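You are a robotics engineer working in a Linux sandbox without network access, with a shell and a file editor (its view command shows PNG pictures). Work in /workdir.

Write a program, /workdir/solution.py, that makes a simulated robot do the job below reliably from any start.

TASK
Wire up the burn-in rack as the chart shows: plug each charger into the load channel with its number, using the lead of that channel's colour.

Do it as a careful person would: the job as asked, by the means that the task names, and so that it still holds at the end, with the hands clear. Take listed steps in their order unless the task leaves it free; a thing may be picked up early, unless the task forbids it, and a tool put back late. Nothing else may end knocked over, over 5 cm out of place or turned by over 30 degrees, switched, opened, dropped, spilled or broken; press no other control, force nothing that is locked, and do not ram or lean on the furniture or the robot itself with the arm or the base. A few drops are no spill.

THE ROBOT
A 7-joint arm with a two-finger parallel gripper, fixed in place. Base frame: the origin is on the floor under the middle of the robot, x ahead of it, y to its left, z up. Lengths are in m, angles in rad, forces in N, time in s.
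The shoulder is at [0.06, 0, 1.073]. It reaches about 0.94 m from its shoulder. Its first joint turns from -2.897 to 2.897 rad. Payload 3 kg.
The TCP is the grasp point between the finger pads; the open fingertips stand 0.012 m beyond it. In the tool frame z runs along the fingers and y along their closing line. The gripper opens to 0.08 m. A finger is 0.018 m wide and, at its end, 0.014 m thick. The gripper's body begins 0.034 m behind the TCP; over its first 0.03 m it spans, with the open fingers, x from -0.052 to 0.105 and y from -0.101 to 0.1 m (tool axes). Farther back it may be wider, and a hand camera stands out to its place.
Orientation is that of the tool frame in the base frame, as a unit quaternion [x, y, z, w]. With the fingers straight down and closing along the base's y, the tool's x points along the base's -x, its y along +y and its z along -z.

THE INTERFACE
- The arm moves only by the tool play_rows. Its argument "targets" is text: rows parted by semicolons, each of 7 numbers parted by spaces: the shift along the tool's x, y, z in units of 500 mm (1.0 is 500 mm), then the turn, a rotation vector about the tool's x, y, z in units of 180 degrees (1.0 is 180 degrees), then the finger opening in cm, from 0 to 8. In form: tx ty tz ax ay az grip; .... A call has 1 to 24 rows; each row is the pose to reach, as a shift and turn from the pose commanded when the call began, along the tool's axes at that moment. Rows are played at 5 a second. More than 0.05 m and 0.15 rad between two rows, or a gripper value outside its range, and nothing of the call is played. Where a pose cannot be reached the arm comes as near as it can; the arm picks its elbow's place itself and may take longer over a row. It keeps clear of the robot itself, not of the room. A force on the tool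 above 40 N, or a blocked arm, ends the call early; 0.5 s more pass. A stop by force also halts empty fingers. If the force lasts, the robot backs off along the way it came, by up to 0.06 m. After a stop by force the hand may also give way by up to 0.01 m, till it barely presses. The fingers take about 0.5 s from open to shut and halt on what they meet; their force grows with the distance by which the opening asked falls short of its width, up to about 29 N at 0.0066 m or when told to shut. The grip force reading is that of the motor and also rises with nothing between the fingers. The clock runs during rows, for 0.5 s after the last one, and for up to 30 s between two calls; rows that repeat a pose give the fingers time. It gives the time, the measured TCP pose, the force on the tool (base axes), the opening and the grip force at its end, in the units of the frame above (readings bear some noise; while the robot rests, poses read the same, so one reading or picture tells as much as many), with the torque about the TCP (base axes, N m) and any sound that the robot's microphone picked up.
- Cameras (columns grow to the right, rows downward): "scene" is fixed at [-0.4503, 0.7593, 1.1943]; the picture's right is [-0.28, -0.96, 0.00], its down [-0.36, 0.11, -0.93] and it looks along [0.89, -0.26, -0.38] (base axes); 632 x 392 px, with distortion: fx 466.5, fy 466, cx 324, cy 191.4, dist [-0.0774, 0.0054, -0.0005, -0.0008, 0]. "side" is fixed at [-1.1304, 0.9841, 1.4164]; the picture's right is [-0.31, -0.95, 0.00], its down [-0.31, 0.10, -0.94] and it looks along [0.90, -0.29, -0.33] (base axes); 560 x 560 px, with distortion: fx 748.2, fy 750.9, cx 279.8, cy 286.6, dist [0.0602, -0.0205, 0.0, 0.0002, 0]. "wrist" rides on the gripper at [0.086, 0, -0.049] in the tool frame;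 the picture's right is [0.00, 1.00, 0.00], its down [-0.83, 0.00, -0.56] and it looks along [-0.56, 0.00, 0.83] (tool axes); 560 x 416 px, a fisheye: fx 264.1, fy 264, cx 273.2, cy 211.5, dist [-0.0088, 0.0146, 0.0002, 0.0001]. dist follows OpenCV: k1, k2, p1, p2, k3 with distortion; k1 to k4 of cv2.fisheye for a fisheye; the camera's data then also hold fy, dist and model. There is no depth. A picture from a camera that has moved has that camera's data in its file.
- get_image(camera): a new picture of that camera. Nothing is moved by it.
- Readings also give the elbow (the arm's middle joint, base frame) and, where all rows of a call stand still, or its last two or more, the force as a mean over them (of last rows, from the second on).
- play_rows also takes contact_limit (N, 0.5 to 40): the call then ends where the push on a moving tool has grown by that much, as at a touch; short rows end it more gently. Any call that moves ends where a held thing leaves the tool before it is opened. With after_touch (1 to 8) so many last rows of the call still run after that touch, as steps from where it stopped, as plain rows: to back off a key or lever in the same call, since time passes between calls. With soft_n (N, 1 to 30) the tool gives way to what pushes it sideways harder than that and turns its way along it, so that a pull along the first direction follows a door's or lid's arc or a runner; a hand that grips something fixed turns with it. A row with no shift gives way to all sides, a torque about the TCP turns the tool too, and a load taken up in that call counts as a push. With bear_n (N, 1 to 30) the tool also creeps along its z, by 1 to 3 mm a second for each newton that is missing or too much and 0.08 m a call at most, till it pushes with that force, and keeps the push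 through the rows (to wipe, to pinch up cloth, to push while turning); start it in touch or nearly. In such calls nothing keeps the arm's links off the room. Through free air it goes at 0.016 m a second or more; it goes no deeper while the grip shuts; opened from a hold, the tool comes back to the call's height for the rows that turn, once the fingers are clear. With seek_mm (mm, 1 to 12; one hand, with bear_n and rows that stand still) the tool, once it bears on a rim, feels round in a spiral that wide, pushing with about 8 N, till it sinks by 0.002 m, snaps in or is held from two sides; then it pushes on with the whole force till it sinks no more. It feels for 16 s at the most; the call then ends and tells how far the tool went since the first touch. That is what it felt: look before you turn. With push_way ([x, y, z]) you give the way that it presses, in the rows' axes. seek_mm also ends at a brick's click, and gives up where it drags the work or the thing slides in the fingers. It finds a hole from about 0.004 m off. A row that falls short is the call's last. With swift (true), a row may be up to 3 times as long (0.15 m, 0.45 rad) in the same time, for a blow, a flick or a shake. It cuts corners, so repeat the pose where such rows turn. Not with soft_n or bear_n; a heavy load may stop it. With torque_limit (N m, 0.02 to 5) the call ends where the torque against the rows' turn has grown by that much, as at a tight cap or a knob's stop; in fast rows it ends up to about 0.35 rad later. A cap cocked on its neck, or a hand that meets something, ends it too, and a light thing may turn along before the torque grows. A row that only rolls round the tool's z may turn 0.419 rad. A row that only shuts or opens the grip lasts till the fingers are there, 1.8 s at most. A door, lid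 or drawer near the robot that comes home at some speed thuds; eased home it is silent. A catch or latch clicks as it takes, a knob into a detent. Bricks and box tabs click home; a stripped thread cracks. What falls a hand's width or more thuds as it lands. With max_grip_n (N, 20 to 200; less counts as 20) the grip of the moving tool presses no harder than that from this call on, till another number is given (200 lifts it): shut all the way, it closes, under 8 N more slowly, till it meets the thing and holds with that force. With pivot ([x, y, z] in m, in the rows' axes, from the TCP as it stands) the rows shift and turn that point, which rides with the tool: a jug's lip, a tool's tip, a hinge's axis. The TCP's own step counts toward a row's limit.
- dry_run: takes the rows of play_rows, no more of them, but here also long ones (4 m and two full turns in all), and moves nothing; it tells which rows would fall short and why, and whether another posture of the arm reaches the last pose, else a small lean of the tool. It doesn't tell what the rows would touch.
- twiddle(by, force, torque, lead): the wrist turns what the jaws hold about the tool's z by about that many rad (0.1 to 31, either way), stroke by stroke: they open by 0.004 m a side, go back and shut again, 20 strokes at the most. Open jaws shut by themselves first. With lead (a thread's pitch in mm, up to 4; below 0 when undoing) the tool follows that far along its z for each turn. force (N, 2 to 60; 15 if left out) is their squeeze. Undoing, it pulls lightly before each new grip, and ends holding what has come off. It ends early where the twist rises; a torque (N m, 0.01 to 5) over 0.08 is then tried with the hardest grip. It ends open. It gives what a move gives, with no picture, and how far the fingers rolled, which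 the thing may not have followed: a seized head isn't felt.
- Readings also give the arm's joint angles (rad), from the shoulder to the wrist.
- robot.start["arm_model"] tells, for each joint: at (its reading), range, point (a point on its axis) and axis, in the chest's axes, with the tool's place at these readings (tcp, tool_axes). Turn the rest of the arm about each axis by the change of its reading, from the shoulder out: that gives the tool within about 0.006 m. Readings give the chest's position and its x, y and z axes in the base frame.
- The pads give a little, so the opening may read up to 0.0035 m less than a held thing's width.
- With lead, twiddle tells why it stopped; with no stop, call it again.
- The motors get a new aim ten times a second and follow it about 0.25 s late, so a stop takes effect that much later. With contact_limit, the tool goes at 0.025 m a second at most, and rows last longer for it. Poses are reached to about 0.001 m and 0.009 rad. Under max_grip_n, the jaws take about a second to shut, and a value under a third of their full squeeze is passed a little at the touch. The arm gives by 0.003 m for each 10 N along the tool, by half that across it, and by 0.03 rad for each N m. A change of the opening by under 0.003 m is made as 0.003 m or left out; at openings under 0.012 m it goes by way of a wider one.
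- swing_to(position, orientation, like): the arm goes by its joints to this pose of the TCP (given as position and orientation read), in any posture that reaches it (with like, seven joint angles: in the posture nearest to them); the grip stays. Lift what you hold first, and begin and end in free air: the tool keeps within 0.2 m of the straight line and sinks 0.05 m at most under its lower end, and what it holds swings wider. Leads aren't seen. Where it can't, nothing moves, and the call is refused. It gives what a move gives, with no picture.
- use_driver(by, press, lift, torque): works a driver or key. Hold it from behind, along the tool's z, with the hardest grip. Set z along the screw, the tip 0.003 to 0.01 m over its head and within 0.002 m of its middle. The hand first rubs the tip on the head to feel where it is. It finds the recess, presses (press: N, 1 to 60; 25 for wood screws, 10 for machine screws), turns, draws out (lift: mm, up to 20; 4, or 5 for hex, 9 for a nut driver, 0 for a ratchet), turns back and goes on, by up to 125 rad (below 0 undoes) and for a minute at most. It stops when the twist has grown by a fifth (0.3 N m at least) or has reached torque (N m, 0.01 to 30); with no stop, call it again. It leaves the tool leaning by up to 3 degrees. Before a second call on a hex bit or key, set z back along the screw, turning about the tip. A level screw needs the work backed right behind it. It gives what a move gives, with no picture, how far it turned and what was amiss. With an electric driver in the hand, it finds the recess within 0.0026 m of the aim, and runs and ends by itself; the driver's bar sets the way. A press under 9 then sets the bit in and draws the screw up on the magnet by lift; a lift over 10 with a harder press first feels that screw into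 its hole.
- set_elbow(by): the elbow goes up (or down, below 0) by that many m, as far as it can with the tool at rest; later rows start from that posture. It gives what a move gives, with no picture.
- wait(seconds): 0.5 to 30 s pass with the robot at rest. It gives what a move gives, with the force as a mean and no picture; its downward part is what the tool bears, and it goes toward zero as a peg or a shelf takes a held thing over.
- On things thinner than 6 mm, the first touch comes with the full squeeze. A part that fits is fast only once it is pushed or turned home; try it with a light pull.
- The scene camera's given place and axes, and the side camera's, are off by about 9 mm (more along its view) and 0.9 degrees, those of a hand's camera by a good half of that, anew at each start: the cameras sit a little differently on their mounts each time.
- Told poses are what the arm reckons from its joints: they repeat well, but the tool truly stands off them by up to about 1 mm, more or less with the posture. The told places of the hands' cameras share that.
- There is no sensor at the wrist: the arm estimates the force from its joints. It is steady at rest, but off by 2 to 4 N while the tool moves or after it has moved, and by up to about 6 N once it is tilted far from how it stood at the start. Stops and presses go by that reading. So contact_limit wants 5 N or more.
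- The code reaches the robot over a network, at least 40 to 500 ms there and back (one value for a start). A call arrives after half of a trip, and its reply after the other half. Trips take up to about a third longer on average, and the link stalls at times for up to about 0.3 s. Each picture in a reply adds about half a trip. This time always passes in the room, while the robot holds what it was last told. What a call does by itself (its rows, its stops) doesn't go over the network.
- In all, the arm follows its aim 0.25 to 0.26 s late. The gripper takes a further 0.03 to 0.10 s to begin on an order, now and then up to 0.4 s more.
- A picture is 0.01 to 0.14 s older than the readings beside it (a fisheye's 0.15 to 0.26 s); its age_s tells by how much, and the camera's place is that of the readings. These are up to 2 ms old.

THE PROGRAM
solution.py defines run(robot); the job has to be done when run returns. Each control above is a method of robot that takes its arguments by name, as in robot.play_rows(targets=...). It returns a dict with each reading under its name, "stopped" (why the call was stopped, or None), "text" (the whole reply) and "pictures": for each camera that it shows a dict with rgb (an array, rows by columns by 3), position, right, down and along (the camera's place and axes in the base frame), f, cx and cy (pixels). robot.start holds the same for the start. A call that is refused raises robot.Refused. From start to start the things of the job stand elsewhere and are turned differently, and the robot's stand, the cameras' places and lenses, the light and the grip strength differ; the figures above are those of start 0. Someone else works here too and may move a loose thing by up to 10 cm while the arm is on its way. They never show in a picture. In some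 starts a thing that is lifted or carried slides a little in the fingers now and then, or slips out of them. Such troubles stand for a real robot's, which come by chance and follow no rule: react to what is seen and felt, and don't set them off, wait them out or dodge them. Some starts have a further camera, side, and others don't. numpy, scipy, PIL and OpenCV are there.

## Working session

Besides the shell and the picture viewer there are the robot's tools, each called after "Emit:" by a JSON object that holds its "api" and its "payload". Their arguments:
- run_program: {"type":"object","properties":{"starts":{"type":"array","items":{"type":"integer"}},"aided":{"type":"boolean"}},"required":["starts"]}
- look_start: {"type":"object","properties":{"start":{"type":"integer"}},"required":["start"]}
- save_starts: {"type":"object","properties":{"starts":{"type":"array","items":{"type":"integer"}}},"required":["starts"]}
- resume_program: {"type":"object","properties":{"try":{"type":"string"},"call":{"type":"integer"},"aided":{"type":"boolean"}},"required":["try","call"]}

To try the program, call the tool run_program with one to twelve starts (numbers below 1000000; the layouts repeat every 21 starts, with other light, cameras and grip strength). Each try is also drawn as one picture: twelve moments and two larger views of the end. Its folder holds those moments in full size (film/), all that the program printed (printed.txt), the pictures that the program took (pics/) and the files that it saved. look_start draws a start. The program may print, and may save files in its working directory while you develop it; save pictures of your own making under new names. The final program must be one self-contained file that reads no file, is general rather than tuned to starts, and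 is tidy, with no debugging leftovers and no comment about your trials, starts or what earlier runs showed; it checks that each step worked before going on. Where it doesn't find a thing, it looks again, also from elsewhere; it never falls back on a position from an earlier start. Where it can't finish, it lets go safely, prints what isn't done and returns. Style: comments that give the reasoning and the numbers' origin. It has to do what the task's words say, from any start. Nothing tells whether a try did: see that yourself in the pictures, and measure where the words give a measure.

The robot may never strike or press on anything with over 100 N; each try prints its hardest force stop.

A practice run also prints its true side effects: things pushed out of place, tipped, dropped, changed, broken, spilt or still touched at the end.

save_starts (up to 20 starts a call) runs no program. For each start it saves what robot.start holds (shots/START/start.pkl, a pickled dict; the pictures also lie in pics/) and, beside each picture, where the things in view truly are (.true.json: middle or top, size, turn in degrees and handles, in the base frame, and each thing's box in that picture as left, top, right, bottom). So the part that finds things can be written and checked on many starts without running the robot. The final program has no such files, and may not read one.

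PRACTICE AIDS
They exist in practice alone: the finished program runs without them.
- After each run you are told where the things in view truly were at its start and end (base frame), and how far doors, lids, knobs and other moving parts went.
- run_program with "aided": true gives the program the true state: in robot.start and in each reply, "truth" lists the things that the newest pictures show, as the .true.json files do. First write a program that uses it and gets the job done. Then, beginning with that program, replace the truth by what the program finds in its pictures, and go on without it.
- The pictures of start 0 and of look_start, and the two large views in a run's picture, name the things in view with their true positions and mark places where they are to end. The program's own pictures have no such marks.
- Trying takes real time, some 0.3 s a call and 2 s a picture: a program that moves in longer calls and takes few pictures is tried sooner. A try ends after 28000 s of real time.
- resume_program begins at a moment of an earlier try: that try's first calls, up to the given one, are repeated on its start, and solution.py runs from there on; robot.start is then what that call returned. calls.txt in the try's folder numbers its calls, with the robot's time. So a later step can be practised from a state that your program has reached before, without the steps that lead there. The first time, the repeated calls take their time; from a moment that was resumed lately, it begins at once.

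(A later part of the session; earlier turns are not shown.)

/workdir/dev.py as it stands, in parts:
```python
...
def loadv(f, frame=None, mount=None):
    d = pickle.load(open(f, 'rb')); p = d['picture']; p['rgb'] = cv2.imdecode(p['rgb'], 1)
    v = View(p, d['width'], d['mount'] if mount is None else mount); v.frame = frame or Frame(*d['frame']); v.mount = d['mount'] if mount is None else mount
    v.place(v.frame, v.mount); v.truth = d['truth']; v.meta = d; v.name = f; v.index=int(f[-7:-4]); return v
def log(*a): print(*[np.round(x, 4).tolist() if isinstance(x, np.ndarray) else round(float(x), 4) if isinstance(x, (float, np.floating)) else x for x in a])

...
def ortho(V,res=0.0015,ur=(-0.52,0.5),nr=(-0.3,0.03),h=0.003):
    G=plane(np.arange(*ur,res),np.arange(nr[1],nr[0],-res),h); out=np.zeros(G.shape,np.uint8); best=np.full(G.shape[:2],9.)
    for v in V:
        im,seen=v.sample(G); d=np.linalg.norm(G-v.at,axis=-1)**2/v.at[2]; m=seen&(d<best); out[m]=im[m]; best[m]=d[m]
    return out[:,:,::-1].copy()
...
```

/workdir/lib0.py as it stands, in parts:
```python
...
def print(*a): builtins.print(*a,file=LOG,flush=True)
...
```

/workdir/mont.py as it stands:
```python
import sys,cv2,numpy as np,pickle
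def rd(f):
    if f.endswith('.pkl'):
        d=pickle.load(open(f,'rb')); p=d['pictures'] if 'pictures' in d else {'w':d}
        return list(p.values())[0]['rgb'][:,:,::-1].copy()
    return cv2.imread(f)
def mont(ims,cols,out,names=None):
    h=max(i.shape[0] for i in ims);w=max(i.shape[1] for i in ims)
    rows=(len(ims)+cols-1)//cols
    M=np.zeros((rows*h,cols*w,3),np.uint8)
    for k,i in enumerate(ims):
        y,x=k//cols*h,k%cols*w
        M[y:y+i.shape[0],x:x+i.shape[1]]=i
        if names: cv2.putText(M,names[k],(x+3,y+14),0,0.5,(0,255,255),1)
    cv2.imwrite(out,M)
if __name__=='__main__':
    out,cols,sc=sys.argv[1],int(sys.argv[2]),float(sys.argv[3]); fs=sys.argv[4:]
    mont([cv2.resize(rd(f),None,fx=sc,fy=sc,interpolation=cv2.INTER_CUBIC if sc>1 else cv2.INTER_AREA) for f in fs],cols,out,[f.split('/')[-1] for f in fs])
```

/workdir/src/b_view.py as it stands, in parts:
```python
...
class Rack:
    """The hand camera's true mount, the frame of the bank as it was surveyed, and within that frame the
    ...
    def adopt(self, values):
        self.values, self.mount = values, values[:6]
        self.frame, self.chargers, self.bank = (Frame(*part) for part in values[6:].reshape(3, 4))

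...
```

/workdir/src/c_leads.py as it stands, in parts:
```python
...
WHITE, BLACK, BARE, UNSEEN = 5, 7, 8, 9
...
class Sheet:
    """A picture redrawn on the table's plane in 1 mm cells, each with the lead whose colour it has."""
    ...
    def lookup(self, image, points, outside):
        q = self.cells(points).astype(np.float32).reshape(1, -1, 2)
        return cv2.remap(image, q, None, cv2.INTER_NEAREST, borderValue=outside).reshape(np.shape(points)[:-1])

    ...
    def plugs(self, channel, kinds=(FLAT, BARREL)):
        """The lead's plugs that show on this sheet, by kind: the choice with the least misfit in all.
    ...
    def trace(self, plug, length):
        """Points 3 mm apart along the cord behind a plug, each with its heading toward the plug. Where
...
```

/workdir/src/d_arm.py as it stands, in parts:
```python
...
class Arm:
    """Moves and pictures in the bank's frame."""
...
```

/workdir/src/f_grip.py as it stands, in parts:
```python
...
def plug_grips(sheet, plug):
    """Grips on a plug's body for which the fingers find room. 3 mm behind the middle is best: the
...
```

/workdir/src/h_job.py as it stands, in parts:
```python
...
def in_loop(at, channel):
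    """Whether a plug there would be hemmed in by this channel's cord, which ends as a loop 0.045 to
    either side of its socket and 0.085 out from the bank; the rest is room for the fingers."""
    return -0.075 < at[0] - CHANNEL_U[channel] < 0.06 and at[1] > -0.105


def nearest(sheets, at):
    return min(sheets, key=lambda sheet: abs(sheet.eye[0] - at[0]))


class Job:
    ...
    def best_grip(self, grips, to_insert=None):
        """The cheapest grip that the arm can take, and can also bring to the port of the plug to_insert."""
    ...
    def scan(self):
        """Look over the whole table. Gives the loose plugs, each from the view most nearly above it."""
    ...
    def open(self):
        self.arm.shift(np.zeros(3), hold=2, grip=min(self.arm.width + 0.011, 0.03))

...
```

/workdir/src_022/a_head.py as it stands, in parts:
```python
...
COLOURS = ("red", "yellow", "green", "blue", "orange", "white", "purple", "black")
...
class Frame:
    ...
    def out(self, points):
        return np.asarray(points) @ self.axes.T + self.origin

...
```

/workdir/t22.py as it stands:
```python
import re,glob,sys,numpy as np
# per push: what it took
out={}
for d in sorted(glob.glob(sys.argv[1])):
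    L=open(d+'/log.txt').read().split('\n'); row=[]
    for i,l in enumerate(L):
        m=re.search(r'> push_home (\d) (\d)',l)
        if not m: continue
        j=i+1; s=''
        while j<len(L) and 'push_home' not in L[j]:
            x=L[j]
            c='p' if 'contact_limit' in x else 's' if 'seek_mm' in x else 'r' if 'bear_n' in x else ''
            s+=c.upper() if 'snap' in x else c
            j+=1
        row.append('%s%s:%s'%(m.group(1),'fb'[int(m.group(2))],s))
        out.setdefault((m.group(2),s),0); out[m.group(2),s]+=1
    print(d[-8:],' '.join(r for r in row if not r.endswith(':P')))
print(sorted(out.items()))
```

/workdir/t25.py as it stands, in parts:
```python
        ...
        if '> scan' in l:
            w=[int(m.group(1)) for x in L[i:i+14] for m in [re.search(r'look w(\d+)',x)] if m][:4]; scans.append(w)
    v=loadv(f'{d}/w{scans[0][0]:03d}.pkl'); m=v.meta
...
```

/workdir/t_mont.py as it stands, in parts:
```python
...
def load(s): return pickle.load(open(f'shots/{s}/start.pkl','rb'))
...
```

View /workdir/v/a.png

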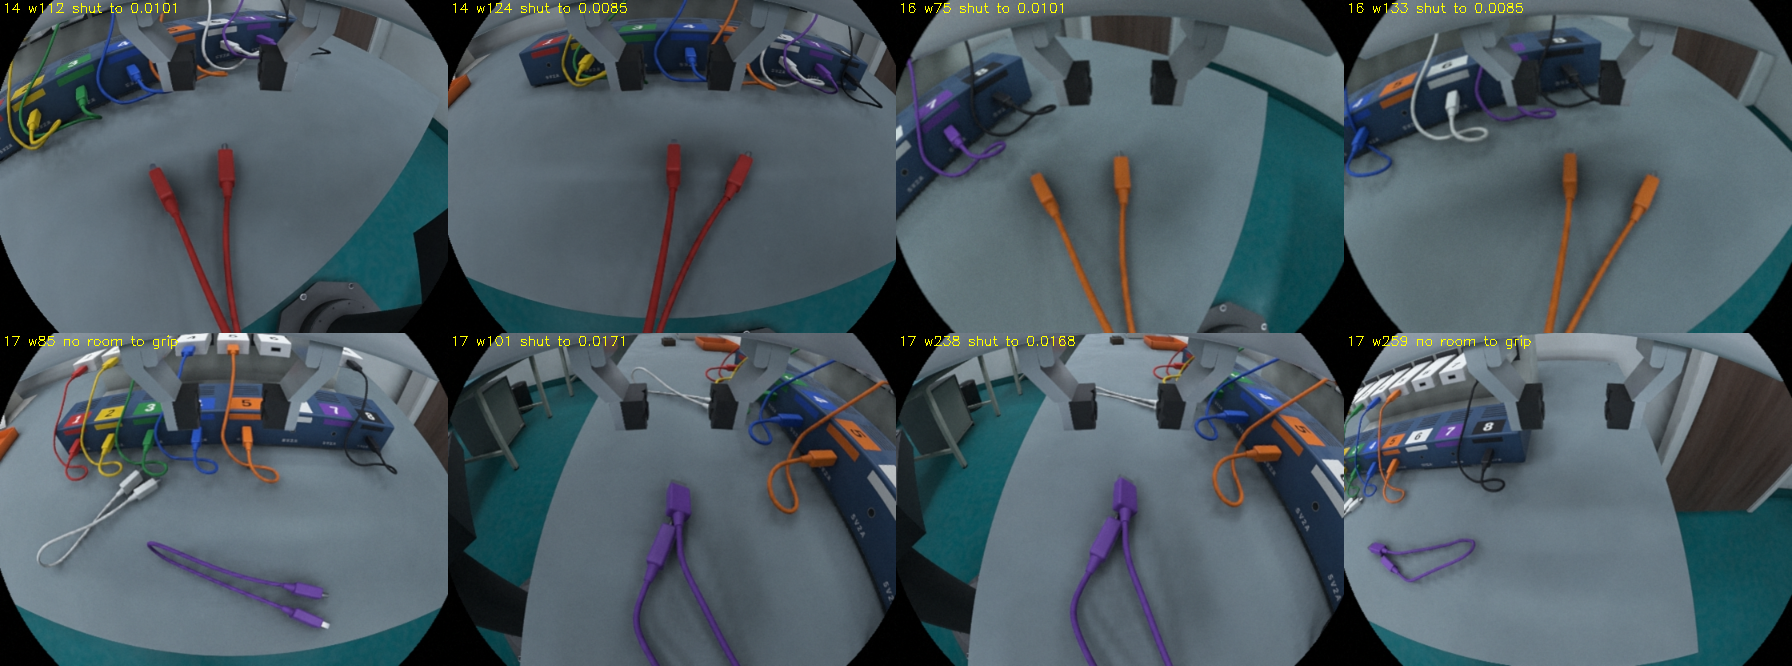

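```bash
cd /workdir; grep -v "^ *#\|look w\|let_go\|> scan" runs/023_start17/log.txt | sed -n '/no room/,$p' | cut -c1-330 | head -90
```

```text
       ! TROUBLE pinch there is no room to grip its cord
 < scan {'[6, 0]': 'P(purple flat [0.078, -0.1931, 0.0045] h-1.86 p0.00 r0.00 m0.20)', '[6, 1]': 'P(purple barrel [0.0732, -0.2188, 0.0062] h-2.11 p0.00 r-0.16 m0.07)', '[5, 1]': 'P(white barrel [-0.0897, -0.0745, 0.0061] h-0.84 p0.00 r0.13 m0.10)'}
 > wire 6 [0.078, -0.1931, 0.0045] 
   > take 6 0 [0.078, -0.1931, 0.0045] 
     > look_for 6 0 [0.078, -0.1931, 0.0045] 
     < look_for ['S', 'P(purple flat [0.0773, -0.1932, 0.0045] h-1.87 p0.00 r0.00 m0.20)']
     > drag S P(purple flat [0.0773, -0.1932, 0.0045] h-1.87 p0.00 r0.00 m0.20) 
       > pinch S 6 - [0.0773, -0.1932, 0.0045] 
       ! TROUBLE pinch there is no room to grip its cord
 < scan {'[6, 0]': 'P(purple flat [0.0794, -0.1932, 0.0045] h-1.86 p0.00 r0.00 m0.21)', '[6, 1]': 'P(purple barrel [0.0741, -0.219, 0.0058] h-2.10 p0.00 r-0.06 m0.10)', '[5, 0]': 'P(white flat [-0.0868, -0.0722, 0.0045] h-0.84 p0.00 r0.00 m0.29)', '[5, 1]': 'P(white barrel [-0.1103, -0.0618, 0.0059] h-0.62 p0.00 r0.09 m0.10)'}
 > lay_anew 6 P(purple barrel [0.0741, -0.219, 0.0058] h-2.10 p0.00 r-0.06 m0.10) 
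   > pinch S 6 - [0.0857, -0.1454, 0.2193] 
     > shut_on G([-0.0565, -0.1544, 0.0132] h1.19 t0.10 o0.0120 f0.0004 c0.48) [0.0014, 0.004] 
   < pinch G([-0.0565, -0.1544, 0.0132] h1.19 t0.10 o0.0120 f0.0004 c0.48)
   > lay_out 6 {'by_flat': False}
     > free_lane 6 
     < free_lane [0.06, -0.13, 0.0]
     > put_down [0.18, -0.13, 0.04] -1.5708 
 < scan {'[6, 1]': 'P(purple barrel [0.0477, -0.141, 0.0074] h1.52 p0.00 r0.52 m0.18)', '[5, 1]': 'P(white barrel [-0.089, -0.074, 0.006] h-0.84 p0.00 r0.10 m0.09)', '[6, 0]': 'P(purple flat [0.0527, -0.1402, 0.0045] h1.52 p0.00 r0.00 m0.07)'}
 > wire 6 [0.0527, -0.1402, 0.0045] 
   > take 6 0 [0.0527, -0.1402, 0.0045] 
     > look_for 6 0 [0.0527, -0.1402, 0.0045] 
     < look_for ['S', 'P(purple flat [0.0465, -0.1412, 0.0045] h1.47 p0.00 r0.00 m0.20)']
     > shut_on G([0.0508, -0.1419, 0.0169] h1.46 t0.00 o0.0280 f0.0049 c0.11) [0.0145, 0.016] 
     ! TROUBLE shut_on the fingers shut to 0.0171 m
 < scan {'[6, 1]': 'P(purple barrel [0.0486, -0.1403, 0.0073] h1.56 p0.00 r0.51 m0.14)', '[5, 1]': 'P(white barrel [-0.0899, -0.075, 0.0061] h-0.83 p0.00 r0.13 m0.10)'}
 > lay_anew 5 P(white barrel [-0.0899, -0.075, 0.0061] h-0.83 p0.00 r0.13 m0.10) 
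   > pinch S 5 - [-0.083, -0.1456, 0.2176] 
   ! TROUBLE pinch there is no room to grip its cord
 < scan {'[5, 0]': 'P(white flat [-0.0881, -0.073, 0.0045] h-0.85 p0.00 r0.00 m0.29)', '[5, 1]': 'P(white barrel [-0.1107, -0.0618, 0.006] h-0.62 p0.00 r0.09 m0.09)', '[6, 0]': 'P(purple flat [0.0483, -0.1393, 0.0045] h1.55 p0.00 r0.00 m0.18)'}
 > lay_anew 5 P(white barrel [-0.1107, -0.0618, 0.006] h-0.62 p0.00 r0.09 m0.09) 
   > pinch S 5 - [-0.1291, -0.1453, 0.2198] 
   ! TROUBLE pinch there is no room to grip its cord
 < scan {'[5, 0]': 'P(white flat [-0.0876, -0.0729, 0.0045] h-0.86 p0.00 r0.00 m0.28)', '[5, 1]': 'P(white barrel [-0.1111, -0.0619, 0.006] h-0.61 p0.00 r0.10 m0.10)', '[6, 1]': 'P(purple barrel [0.0487, -0.14, 0.0073] h1.55 p0.00 r0.51 m0.12)'}
 > lay_anew 6 P(purple barrel [0.0487, -0.14, 0.0073] h1.55 p0.00 r0.51 m0.12) 
   > take 6 1 [0.0487, -0.14, 0.0073] {'to_insert': False}
     > look_for 6 1 [0.0487, -0.14, 0.0073] 
     ! TROUBLE look_for its barrel plug isn't in sight
 < scan {'[5, 1]': 'P(white barrel [-0.0897, -0.0745, 0.0061] h-0.84 p0.00 r0.13 m0.10)', '[6, 0]': 'P(purple flat [0.0532, -0.139, 0.0045] h1.56 p0.00 r0.00 m0.17)', '[6, 1]': 'P(purple barrel [0.0489, -0.1404, 0.0074] h1.56 p0.00 r0.53 m0.14)'}
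 > lay_anew 5 P(white barrel [-0.0897, -0.0745, 0.0061] h-0.84 p0.00 r0.13 m0.10) 
   > pinch S 5 - [-0.0854, -0.1452, 0.2186] 
   ! TROUBLE pinch there is no room to grip its cord
 < scan {'[5, 0]': 'P(white flat [-0.0861, -0.0725, 0.0045] h-0.87 p0.00 r0.00 m0.27)', '[5, 1]': 'P(white barrel [-0.1108, -0.0628, 0.0059] h-0.62 p0.00 r0.08 m0.09)', '[6, 1]': 'P(purple barrel [0.0488, -0.14, 0.0073] h1.54 p0.00 r0.51 m0.13)'}
 > lay_anew 6 P(purple barrel [0.0488, -0.14, 0.0073] h1.54 p0.00 r0.51 m0.13) 
   > take 6 1 [0.0488, -0.14, 0.0073] {'to_insert': False}
     > look_for 6 1 [0.0488, -0.14, 0.0073] 
     ! TROUBLE look_for its barrel plug isn't in sight
 < scan {'[5, 1]': 'P(white barrel [-0.0892, -0.0742, 0.0061] h-0.84 p0.00 r0.12 m0.10)', '[6, 0]': 'P(purple flat [0.0536, -0.1391, 0.0045] h1.54 p0.00 r0.00 m0.14)', '[6, 1]': 'P(purple barrel [0.0486, -0.14, 0.0074] h1.55 p0.00 r0.52 m0.14)'}
 > lay_anew 5 P(white barrel [-0.0892, -0.0742, 0.0061] h-0.84 p0.00 r0.12 m0.10) 
   > pinch S 5 - [-0.104, -0.1449, 0.2185] 
   ! TROUBLE pinch there is no room to grip its cord
 < scan {'[5, 1]': 'P(white barrel [-0.089, -0.0741, 0.0061] h-0.84 p0.00 r0.12 m0.10)', '[6, 1]': 'P(purple barrel [0.0489, -0.1401, 0.0074] h1.55 p0.00 r0.52 m0.15)'}
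 > lay_anew 5 P(white barrel [-0.089, -0.0741, 0.0061] h-0.84 p0.00 r0.12 m0.10) 
   > pinch S 5 - [-0.0964, -0.1454, 0.2177] 
   ! TROUBLE pinch there is no room to grip its cord
 < scan {'[5, 0]': 'P(white flat [-0.087, -0.0721, 0.0045] h-0.85 p0.00 r0.00 m0.28)', '[5, 1]': 'P(white barrel [-0.1096, -0.061, 0.0059] h-0.63 p0.00 r0.08 m0.08)', '[6, 1]': 'P(purple barrel [0.0483, -0.14, 0.0073] h1.55 p0.00 r0.50 m0.12)'}
 > lay_anew 6 P(purple barrel [0.0483, -0.14, 0.0073] h1.55 p0.00 r0.50 m0.12) 
   > take 6 1 [0.0483, -0.14, 0.0073] {'to_insert': False}
     > look_for 6 1 [0.0483, -0.14, 0.0073] 
     ! TROUBLE look_for its barrel plug isn't in sight
 < scan {'[5, 1]': 'P(white barrel [-0.0894, -0.0741, 0.0061] h-0.83 p0.00 r0.13 m0.09)', '[6, 0]': 'P(purple flat [0.0535, -0.1389, 0.0045] h1.56 p0.00 r0.00 m0.15)', '[6, 1]': 'P(purple barrel [0.0488, -0.14, 0.0074] h1.55 p0.00 r0.52 m0.15)'}
 > lay_anew 5 P(white barrel [-0.0894, -0.0741, 0.0061] h-0.83 p0.00 r0.13 m0.09) 
   > pinch S 5 - [-0.0897, -0.145, 0.2184] 
   ! TROUBLE pinch there is no room to grip its cord
 < scan {'[5, 1]': 'P(white barrel [-0.0891, -0.0741, 0.006] h-0.84 p0.00 r0.11 m0.10)', '[6, 1]': 'P(purple barrel [0.0487, -0.1401, 0.0074] h1.55 p0.00 r0.52 m0.14)'}
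 > lay_anew 6 P(purple barrel [0.0487, -0.1401, 0.0074] h1.55 p0.00 r0.52 m0.14) 
   > take 6 1 [0.0487, -0.1401, 0.0074] {'to_insert': False}
     > look_for 6 1 [0.0487, -0.1401, 0.0074] 
     ! TROUBLE look_for its barrel plug isn't in sight
 < scan {'[5, 0]': 'P(white flat [-0.0863, -0.072, 0.0045] h-0.86 p0.00 r0.00 m0.29)', '[5, 1]': 'P(white barrel [-0.1105, -0.0619, 0.0059] h-0.62 p0.00 r0.08 m0.10)', '[6, 1]': 'P(purple barrel [0.0485, -0.14, 0.0073] h1.55 p0.00 r0.51 m0.11)'}
 > lay_anew 6 P(purple barrel [0.0485, -0.14, 0.0073] h1.55 p0.00 r0.51 m0.11) 
   > take 6 1 [0.0485, -0.14, 0.0073] {'to_insert': False}
     > look_for 6 1 [0.0485, -0.14, 0.0073] 
     < look_for ['S', 'P(purple barrel [0.0501, -0.14, 0.0075] h1.52 p0.00 r0.65 m0.14)']
     > shut_on G([0.054, -0.1408, 0.0163] h1.53 t0.10 o0.0272 f0.0034 c0.00) [0.009, 0.0155] 
     ! TROUBLE shut_on the fingers shut to 0.0171 m
 SWING [0.0003, -0.1496, 0.3101] [0.92, -0.1, 0.09, 2.25, 0.01, 1.0, 0.2] None .0 | joint angles: [0.922, -0.105, 0.087, 2.248, 0.014, 0.998, 0.201] | elbow: [0.084, 0.043, 1.3961] | chest position: [0.0001, -0.0, 1.0728] | chest axes: [[1.0, 0.0, 0.0], [0.0, 1.0, 0.0], [0.0, 0.0, 1.0]]
 < scan {'[6, 1]': 'P(purple barrel [0.0492, -0.1391, 0.0073] h1.53 p0.00 r0.51 m0.16)', '[5, 1]': 'P(white barrel [-0.0895, -0.0746, 0.0061] h-0.85 p0.00 r0.13 m0.11)', '[6, 0]': 'P(purple flat [0.0534, -0.1383, 0.0045] h1.54 p0.00 r0.00 m0.13)'}
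 > lay_anew 5 P(white barrel [-0.0895, -0.0746, 0.0061] h-0.85 p0.00 r0.13 m0.11) 
   > pinch S 5 - [-0.0826, -0.1466, 0.2199] 
   ! TROUBLE pinch there is no room to grip its cord
 < scan {'[5, 1]': 'P(white barrel [-0.1108, -0.0622, 0.0059] h-0.61 p0.00 r0.09 m0.09)', '[6, 1]': 'P(purple barrel [0.0493, -0.1389, 0.0073] h1.53 p0.00 r0.50 m0.13)'}
 > lay_anew 5 P(white barrel [-0.1108, -0.0622, 0.0059] h-0.61 p0.00 r0.09 m0.09) 
   > pinch S 5 - [-0.1284, -0.1452, 0.2189] 
   ! TROUBLE pinch there is no room to grip its cord
 < scan {'[5, 1]': 'P(white barrel [-0.1098, -0.0608, 0.006] h-0.62 p0.00 r0.10 m0.11)', '[6, 1]': 'P(purple barrel [0.0491, -0.139, 0.0073] h1.53 p0.00 r0.50 m0.13)'}
 > lay_anew 6 P(purple barrel [0.0491, -0.139, 0.0073] h1.53 p0.00 r0.50 m0.13) 
   > take 6 1 [0.0491, -0.139, 0.0073] {'to_insert': False}
     > look_for 6 1 [0.0491, -0.139, 0.0073] 
     < look_for ['S', 'P(purple barrel [0.0505, -0.1388, 0.0075] h1.51 p0.00 r0.65 m0.12)']
```

```bash
cd /workdir; python3 - <<'E'
exec(open('/workdir/dev.py').read())
import re
ims=[]
for s,sel in ((14,(0,1,2,3)),(16,(0,3,4,5)),(17,(0,4,5,6,7,8))):
    L=open(f'runs/023_start{s}/log.txt').read().split('\n'); scans=[]; nxt=[]
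    for i,l in enumerate(L):
        if '> scan' in l:
            scans.append([int(m.group(1)) for x in L[i:i+14] for m in [re.search(r'look w(\d+)',x)] if m][:4]); nxt.append([x for x in L[i+1:i+16] if x.startswith(' >')][0][:14])
    for k in sel:
        im=ortho([loadv(f'runs/023_start{s}/w{w:03d}.pkl') for w in scans[k]],res=0.0015,ur=(-0.45,0.45),nr=(-0.27,0.03)); cv2.putText(im,f'{s} scan{k} w{scans[k][0]} {nxt[k]}',(2,12),0,.45,(0,255,255),1); ims.append(im)
mont(ims,3,'v/a.png')
E
```

```text
(no output)
```

View /workdir/v/a.png

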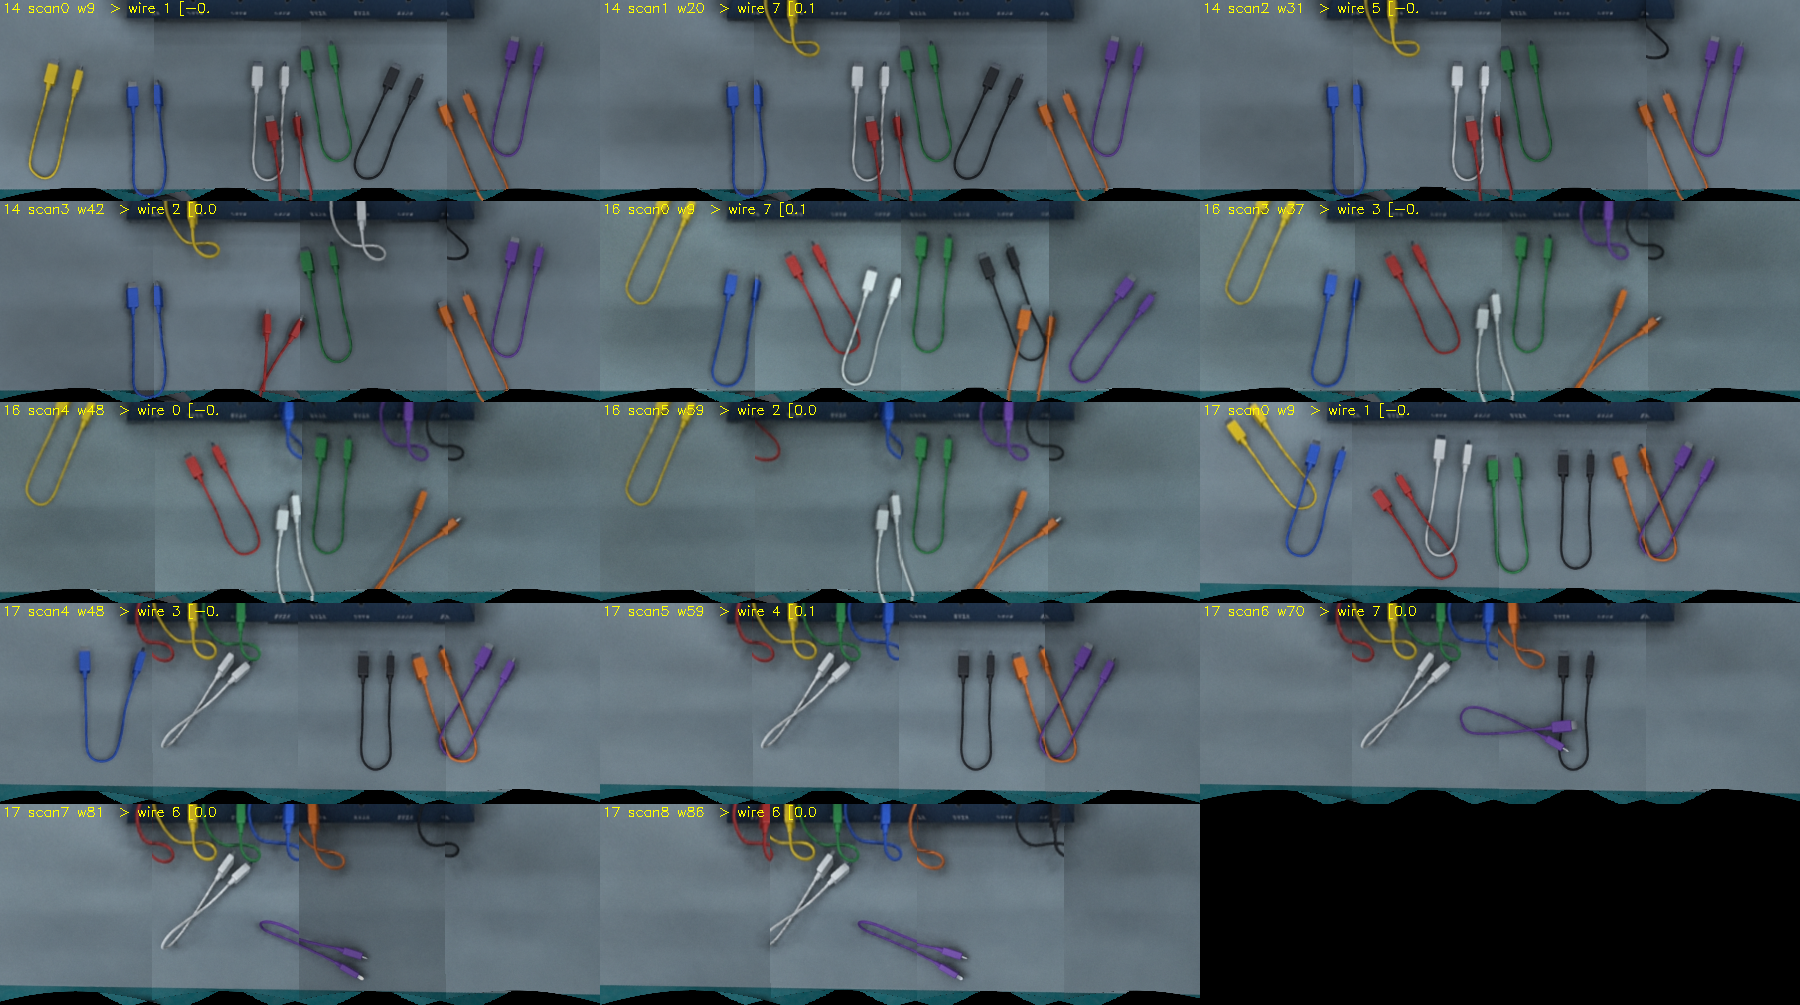

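```bash
cd /workdir; cat >> dev.py <<'E'
import re
def scans_of(d):
    L=open(d+'/log.txt').read().split('\n'); out=[]
    for i,l in enumerate(L):
        if '> scan' in l:
            nx=[x for x in L[i+1:i+20] if x.startswith(' >')]
            out.append(([int(m.group(1)) for x in L[i:i+14] for m in [re.search(r'look w(\d+)',x)] if m][:4],nx[0][3:16] if nx else '',[int(re.search(r'push_home (\d) (\d)',L[a]).group(1))*2+int(re.search(r'push_home (\d) (\d)',L[a]).group(2)) for a in range(i) if '> push_home' in L[a] and next((x for x in L[a+1:] if 'push_home' in x),'').strip()=='< push_home True']))
    return out
class FakeRobot:
    Refused=KeyError
    def __init__(s,k): s.start=pickle.load(open(f'shots/{k%21}/start.pkl','rb'))
def job_at(d,k):
    w,nx,done=scans_of(d)[k]; V=[loadv(f'{d}/w{i:03d}.pkl') for i in w]; m=V[0].meta
    arm=Arm(FakeRobot(int(d.split('start')[1]))); arm.frame=V[0].frame; arm.mount=m['mount']
    rack=Rack(arm.frame); rack.adopt(np.array([*m['mount'],*m['frame'],*m['chargers'][:4],0,0,0,np.pi/2])); job=Job(arm,rack)
    job.seated.reshape(-1)[done]=True
    it=iter(V)
    def sheet_from(station,middle,reach):
        v=next(it); return Sheet(v,np.array([v.meta['at'][0],0]),reach)
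    job.sheet_from=sheet_from; job.V=V; job.did=nx
    return job
E
cat > t26.py <<'E'
exec(open('dev.py').read())
for d,k in (('023_start14',2),('023_start16',0),('023_start17',0),('023_start17',1),('023_start17',2),('023_start17',5)):
    job=job_at('runs/'+d,k); plugs=job.scan(); print(d,k,job.did)
    for (c,kind),plug in sorted(plugs.items()):
        if kind: continue
        sheet=nearest(job.sheets,plug.at); cr=[]
        for end in (plugs.get((c,q)) for q in (0,1)):
            tr=sheet.trace(end,0.135) if end else []
            cr.append(''.join('rygbowpk. '[int(sheet.lookup(sheet.owners,at,BARE))].upper() if int(sheet.lookup(sheet.owners,at,BARE))!=c else '-' for at,_ in tr))
        g=job.best_grip(plug_grips(sheet,plug),plug)
        print('  %-7s'%COLOURS[c],g and round(g.cost,1),cr,[COLOURS[o] for (o,q),p in plugs.items() if q==0 and o!=c and in_loop(p.at,c)])
E
python3 t26.py
```

```text
023_start14 2 wire 5 [-0.06
  red     0.5 ['----------------------', '----------------------------'] []
  green   0.0 ['---------------------------------------------', '---------------------------------------------'] ['white']
  blue    0.0 ['---------------------------------------------', '---------------------------------------------'] ['green', 'white']
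  orange  0.0 ['-------------------------------------', '-----------------------'] ['green']
  white   0.0 ['---------------------------------------------', '--------------'] []
  purple  0.0 ['---------------------------------------------', '---------------------------------------------'] []
023_start16 0 wire 7 [0.130
  red     0.0 ['-------------------------------------------W', '-----------------------------.WW-------------'] ['blue']
  yellow  1.7 ['---------------------------------------------', '---------------------------------------------'] ['red']
  green   0.2 ['---------------------------------------------', '---------------------------------------------'] ['white', 'red']
  blue    0.0 ['---------------------------------------------', '---------------------------------------------'] ['white']
  orange  1.0 ['---------------------------', '--------------------------'] ['green']
  white   0.0 ['---------------------------------------------', '---------------------------------------------'] ['black', 'green']
  purple  0.0 ['---------------------------------------------', '---------------------------------------------'] ['black']
  black   0.0 ['----------------------------------OOO--------', '---------------..----------------------------'] []
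023_start17 0 wire 1 [-0.39
  red     0.2 ['---------------------------------------------', '------------------------------.W-------------'] ['blue']
  yellow  0.2 ['---------------------------------------B.----', '-----------------------------..--------------'] []
  green   0.0 ['---------------------------------------------', '---------------------------------------------'] ['white']
  blue    0.0 ['---------------------------------------------', '---------------------------------------------'] ['green', 'white']
  orange  0.0 ['-------------------------PPR-----------------', '------------------------------RPPR-----------'] ['green']
  white   0.2 ['-------------------------.-.R', '---------------------------------------------'] ['black']
  purple  0.4 ['---------------OR----------------------------', '------------------------------------------OO'] ['orange', 'black']
  black   0.0 ['---------------------------------------------', '---------------------------------------------'] ['orange', 'purple']
023_start17 1 move_aside 3 
  red     0.2 ['---------------------------------------------', '------------------------------.W-------------'] ['blue']
  green   0.0 ['---------------------------------------------', '---------------------------------------------'] ['white']
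  blue    0.0 ['---------------------------------------------', '---------------------------------------------'] ['green', 'white']
  orange  0.0 ['-------------------------.PR-----------------', '-------------------------------PPR-----------'] ['green']
  white   0.2 ['---------------------------.R', '---------------------------------------------'] ['black']
  purple  0.4 ['---------------RR----------------------------', '------------------------------------------ROR'] ['orange', 'black']
  black   0.0 ['---------------------------------------------', '---------------------------------------------'] ['orange', 'purple']
023_start17 2 wire 0 [-0.17
  red     0.2 ['---------------------------------------------', '------------------------------.W-------------'] []
  green   0.0 ['---------------------------------------------', '---------------------------------------------'] ['white']
  blue    0.0 ['---------------------------------------------', '---------------------------------------------'] ['green', 'white']
  orange  0.0 ['-------------------------PPRR----------------', '-------------------------------KPR-----------'] ['green']
  white   0.2 ['--------------------------..R', '---------------------------------------------'] ['black']
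  purple  0.4 ['---------------OO----------------------------', '-----------------------------------------KOO'] ['orange', 'black']
  black   0.0 ['---------------------------------------------', '---------------------------------------------'] ['orange', 'purple']
023_start17 5 wire 4 [0.179
  orange  0.0 ['-------------------------.PR-----------------', '------------------------------RPPR-----------'] []
  purple  0.4 ['---------------OO----------------------------', '------------------------------------------OO'] ['orange', 'black']
  black   0.0 ['---------------------------------------------', '---------------------------------------------'] ['orange', 'purple']
```

```bash
cd /workdir; python3 - <<'E'
import re,glob,numpy as np,cv2
W,H=1500,110; ims=[]
for d in sorted(glob.glob('runs/023_*')):
    L=open(d+'/log.txt').read().split('\n'); Q=[]; sw=[]
    for l in L:
        m=re.search(r' q7 (\S+) .* Q (\[.*?\])',l)
        if m: Q.append(eval(m.group(2))+[float(m.group(1))])
        if 'SWING' in l: sw.append(len(Q))
    Q=np.array(Q); im=np.full((H,W,3),255,np.uint8); x=np.arange(len(Q))*2.5
    cv2.line(im,(0,H//2),(W,H//2),(200,200,200))
    for j,c in ((0,(0,0,255)),(1,(0,160,0)),(2,(255,0,0)),(6,(180,180,180))): cv2.polylines(im,[np.c_[x,H/2-Q[:,j]*H/7].astype(np.int32)],False,c)
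    for s in sw: cv2.line(im,(int(s*2.5),0),(int(s*2.5),H),(0,0,0))
    cv2.putText(im,d[-8:],(2,12),0,.45,(0,0,0),1); ims.append(im)
    print(d,'q3 range',Q[:,2].min(),Q[:,2].max(),'q4 min',Q[:,3].min(),'short',sum('out of reach' in l for l in L))
cv2.imwrite('v/a.png',np.vstack(ims))
E
python3 t22.py 'runs/023_*'; grep -n -B14 -A3 "passed its limit" runs/023_start16/log.txt | cut -c1-250; grep -n -B24 "shut to 0.0000" runs/023_start13/log.txt | cut -c1-290
```

```text
runs/023_start1 q3 range -2.26 0.46 q4 min 0.95 short 0
runs/023_start10 q3 range -1.92 0.98 q4 min 1.19 short 0
runs/023_start12 q3 range -0.95 0.63 q4 min 1.08 short 0
runs/023_start13 q3 range -1.17 2.58 q4 min 0.96 short 0
runs/023_start14 q3 range -1.3 1.14 q4 min 1.06 short 0
runs/023_start15 q3 range -2.2 0.92 q4 min 1.07 short 0
runs/023_start16 q3 range -1.1 0.69 q4 min 0.93 short 0
runs/023_start17 q3 range -1.84 2.47 q4 min 1.11 short 0
runs/023_start18 q3 range -1.03 1.06 q4 min 0.98 short 0
runs/023_start19 q3 range -2.5 0.41 q4 min 1.13 short 0
runs/023_start2 q3 range -1.29 1.1 q4 min 1.04 short 0
runs/023_start20 q3 range -1.45 0.41 q4 min 0.84 short 0
3_start1 7b:pS 5f:pS
_start10 0b:pS 3b:pS 2b:psR 5f:pS 5b:pS 6f:pS 6b:pS
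_start12 1b:pS 5b:pS
_start13 4f:pssrrrrr 7b:pS 5b:pS
_start14 1b:psS 5b:pS
_start15 0f:pS 0b:pS
_start16 0b:pS 5b:pS
_start17 7b:pS
_start18 7b:pss 4b:pS 2b:pS 3b:pS
_start19 7b:pS 4b:pS
3_start2 3b:pS 7b:pS
_start20 7b:pS 4b:pS 0b:pS 2f:psrR 2b:pS 6f:pS
[(('0', 'P'), 89), (('0', 'pS'), 5), (('0', 'psrR'), 1), (('0', 'pssrrrrr'), 1), (('1', 'P'), 65), (('1', 'pS'), 25), (('1', 'psR'), 1), (('1', 'psS'), 1), (('1', 'pss'), 1)]
179-     < look_for ['S', 'P(white flat [-0.0475, -0.0911, 0.0045] h-0.29 p0.00 r0.00 m0.06)']
180-     #124 t254 7 at [-49.2, -96.0, 84.3] miss 1.2 h-0.29 t0.10 q7 0.92 F [-0.1, -0.6, 0.5] w 0.0301  Q [1.15, 0.41, 0.06, 2.26, -0.22, 0.4]
181-     look w036 [-0.0488, -0.0958, 0.0844] t 253.9
182-     > shut_on G([-0.0486, -0.0952, 0.0138] h-0.27 t0.10 o0.0280 f0.0010 c0.00) [0.0145, 0.016] 
183-       #126 t256 3 at [-48.6, -95.4, 28.4] miss 0.6 h-0.27 t0.10 q7 0.93 F [0.3, 0.1, 1.3] w 0.027  Q [1.17, 0.55, 0.03, 2.22, -0.27, 0.3]
184-       #127 t259 9 at [-48.9, -95.0, 14.2] miss 0.5 h-0.27 t0.10 q7 0.94 F [-0.1, 0.7, 2.2] w 0.027 {'contact_limit': 12} Q [1.18, 0.59, 0.02, 2.2, -0.27, 0.29]
185-       #128 t261 3 at [-48.4, -94.6, 14.2] miss 0.6 h-0.27 t0.10 q7 0.94 F [0.1, 0.8, 1.7] w 0.015  Q [1.18, 0.59, 0.02, 2.2, -0.28, 0.29]
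186-   < take P(white flat [-0.0475, -0.0911, 0.004] h-0.27 p-0.10 r0.00 m0.03)
187-   > free_spot P(white flat [-0.0475, -0.0911, 0.004] h-0.27 p-0.10 r0.00 m0.03) 
188-   < free_spot [-0.0275, -0.15, 0.005]
189-   > put_down [-0.0275, -0.15, 0.005] 0.0 
190-     #129 t263 7 at [-27.8, -154.8, 39.9] miss 0.4 h-0.00 t0.20 q7 0.89 F [-0.2, 0.9, 0.5] w 0.015  Q [1.29, 0.43, -0.11, 2.48, -0.49, 0.07]
191-     #130 t264 2 at [-27.9, -155.0, 31.4] miss 0.7 h0.01 t0.20 q7 0.90 F [-0.5, 0.2, 1.9] w 0.015  Q [1.3, 0.46, -0.13, 2.47, -0.5, 0.03]
192-     #131 t267 8 at [-27.6, -154.6, 18.2] miss 0.4 h-0.01 t0.20 q7 0.91 F [0.3, 0.4, 1.3] w 0.015 {'contact_limit': 12} Q [1.32, 0.5, -0.15, 2.45, -0.5, 0.02]
193:     #132 t268 3 at [-28.1, -154.8, 18.3] miss 0.5 h-0.01 t0.20 q7 0.92 F [-0.2, -2.0, 5.1] w 0.0259  Q [1.32, 0.5, -0.15, 2.45, -0.5, 0.02] stops so far: 1, the hardest at 40 N stopped in row 2: the force on the tool passed its limit at 40 N (th
194-     #133 t269 3 at [-27.8, -155.2, 77.8] miss 0.7 h-0.00 t0.20 q7 0.84 F [0.5, 0.8, -0.7] w 0.0261  Q [1.22, 0.31, -0.04, 2.51, -0.44, 0.16] stops so far: 1, the hardest at 40 N
195- > scan 
196-   #134 t272 12 at [-330.0, -119.5, 170.6] miss 0.8 h-0.00 t0.00 q7 0.93 F [0.1, -0.4, -0.8] w 0.0301  Q [1.41, 0.65, 0.24, 1.56, -0.18, 0.95] stops so far: 1, the hardest at 40 N
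84-       #57 t113 5 at [31.6, 61.6, 120.5] miss 0.7 h0.00 t0.07 q7 0.67 F [1.2, 0.6, -1.4] w 0.0147  Q [0.54, 0.78, 0.64, 1.67, -0.63, 0.83]
85-       #58 t115 3 at [30.8, 61.7, 121.6] miss 0.7 h0.00 t0.07 q7 0.66 F [0.9, 0.1, -1.8] w 0.0147  Q [0.53, 0.78, 0.65, 1.67, -0.62, 0.83]
86-       #59 t116 1 at [30.9, 61.7, 121.6] miss 0.1 h0.00 t0.07 q7 0.66 F [1.1, 0.1, -2.2] w 0.0147  Q [0.53, 0.78, 0.65, 1.67, -0.62, 0.83]
87-       look w021 [0.031, 0.0622, 0.1222] t 115.9
88-       POISED 21 [-0.0032, -0.0, 0.0095] 0.072
89-       #61 t121 24 at [30.9, 68.5, 119.7] miss 13.0 h-0.00 t0.06 q7 0.65 F [-0.4, -5.4, -2.7] w 0.0147 {'contact_limit': 24} Q [0.55, 0.8, 0.64, 1.63, -0.62, 0.85] stopped in row 18: the force on the tool changed by as much as was asked; the commanded pose now lies on the row's line, as
90-       #62 t122 1 at [31.0, 68.7, 119.6] miss 0.2 h-0.00 t0.07 q7 0.65 F [-0.4, -5.4, -2.8] w 0.0147  Q [0.55, 0.8, 0.64, 1.64, -0.62, 0.84]
91-       #63 t123 2 at [31.5, 66.5, 120.0] miss 1.0 h-0.00 t0.07 q7 0.65 F [-1.1, -0.8, -3.6] w 0.0147  Q [0.54, 0.79, 0.64, 1.65, -0.62, 0.83]
92-       #64 t141 6 at [31.3, 69.9, 114.4] miss 6.6 h-0.01 t0.08 q7 0.64 F [0.5, -7.8, -1.6] w 0.0147 {'seek_mm': 4, 'bear_n': 24} Q [0.56, 0.8, 0.61, 1.65, -0.6, 0.8] the tool went since the first touch: [0.0012, 0.0008, -0.0054]
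93-       #65 t142 1 at [31.1, 69.9, 114.4] miss 0.1 h-0.01 t0.08 q7 0.65 F [7.7, -9.9, 5.6] w 0.0147  Q [0.56, 0.8, 0.61, 1.65, -0.6, 0.8]
94-       #66 t143 2 at [31.0, 69.9, 114.4] miss 1.1 h-0.01 t0.08 q7 0.65 F [6.6, -7.1, 5.0] w 0.0147  Q [0.56, 0.8, 0.61, 1.65, -0.6, 0.8]
95-       #67 t144 2 at [27.7, 67.4, 111.1] miss 4.7 h-0.00 t0.08 q7 0.65 F [0.0, -0.4, -1.0] w 0.0147  Q [0.56, 0.8, 0.62, 1.65, -0.6, 0.8]
96-       #68 t156 6 at [30.4, 70.0, 114.5] miss 5.0 h-0.02 t0.06 q7 0.64 F [-0.6, -10.1, -0.4] w 0.0147 {'seek_mm': 8, 'bear_n': 24} Q [0.56, 0.8, 0.61, 1.64, -0.57, 0.82] the tool went since the first touch: [0.0032, -0.0007, 0.0032] stopped in row 6: it sank and bears again, or is held 
97-       #69 t158 5 at [30.8, 70.0, 113.2] miss 0.5 h0.00 t0.11 q7 0.67 F [4.4, -25.0, 3.3] w 0.0147 {'bear_n': 24} Q [0.59, 0.78, 0.58, 1.66, -0.63, 0.77]
98-       #70 t160 5 at [30.7, 70.8, 115.8] miss 0.7 h-0.00 t0.01 q7 0.60 F [5.6, -22.5, 2.0] w 0.0147 {'bear_n': 24} Q [0.59, 0.83, 0.61, 1.57, -0.55, 0.92]
99-       #71 t162 6 at [30.8, 70.3, 110.6] miss 1.0 h0.00 t0.19 q7 0.73 F [5.2, -25.8, 3.0] w 0.0147 {'bear_n': 24} Q [0.61, 0.75, 0.54, 1.72, -0.69, 0.66]
100-       #72 t164 5 at [30.6, 70.3, 109.2] miss 0.7 h-0.00 t0.26 q7 0.80 F [5.3, -24.0, 0.9] w 0.0147 {'bear_n': 24} Q [0.62, 0.73, 0.5, 1.77, -0.75, 0.56]
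101-       #73 t166 6 at [30.6, 70.7, 113.7] miss 1.1 h-0.00 t0.06 q7 0.63 F [5.7, -23.2, -0.7] w 0.0147 {'bear_n': 24} Q [0.6, 0.8, 0.58, 1.62, -0.58, 0.84]
102-       #74 t167 1 at [30.6, 70.7, 113.7] miss 0.0 h-0.00 t0.06 q7 0.63 F [6.3, -24.5, -0.5] w 0.0147  Q [0.6, 0.8, 0.58, 1.62, -0.58, 0.84]
103-       #75 t168 2 at [30.6, 70.5, 113.5] miss 5.9 h-0.00 t0.07 q7 0.63 F [0.8, -4.4, -5.1] w 0.0147  Q [0.59, 0.8, 0.58, 1.63, -0.59, 0.83]
104-       #76 t170 3 at [30.6, 70.2, 113.3] miss 0.3 h-0.00 t0.07 q7 0.63 F [-1.6, 0.4, -2.7] w 0.0256  Q [0.59, 0.8, 0.58, 1.63, -0.58, 0.83]
105-       #77 t172 3 at [29.4, 72.6, 122.5] miss 2.9 h0.00 t0.10 q7 0.64 F [-1.2, 0.6, -1.8] w 0.0256  Q [0.59, 0.77, 0.58, 1.65, -0.6, 0.79]
106-       #78 t173 3 at [31.5, 71.9, 121.3] miss 1.0 h0.00 t0.10 q7 0.64 F [-0.4, 0.5, -2.6] w 0.0256  Q [0.59, 0.77, 0.58, 1.66, -0.6, 0.79]
107-       #79 t175 3 at [31.4, 72.0, 121.3] miss 0.1 h0.01 t0.10 q7 0.64 F [-0.5, 0.1, -3.0] w 0.0  Q [0.59, 0.77, 0.58, 1.65, -0.6, 0.8]
108:     ! TROUBLE push_home the fingers shut to 0.0000 m
```

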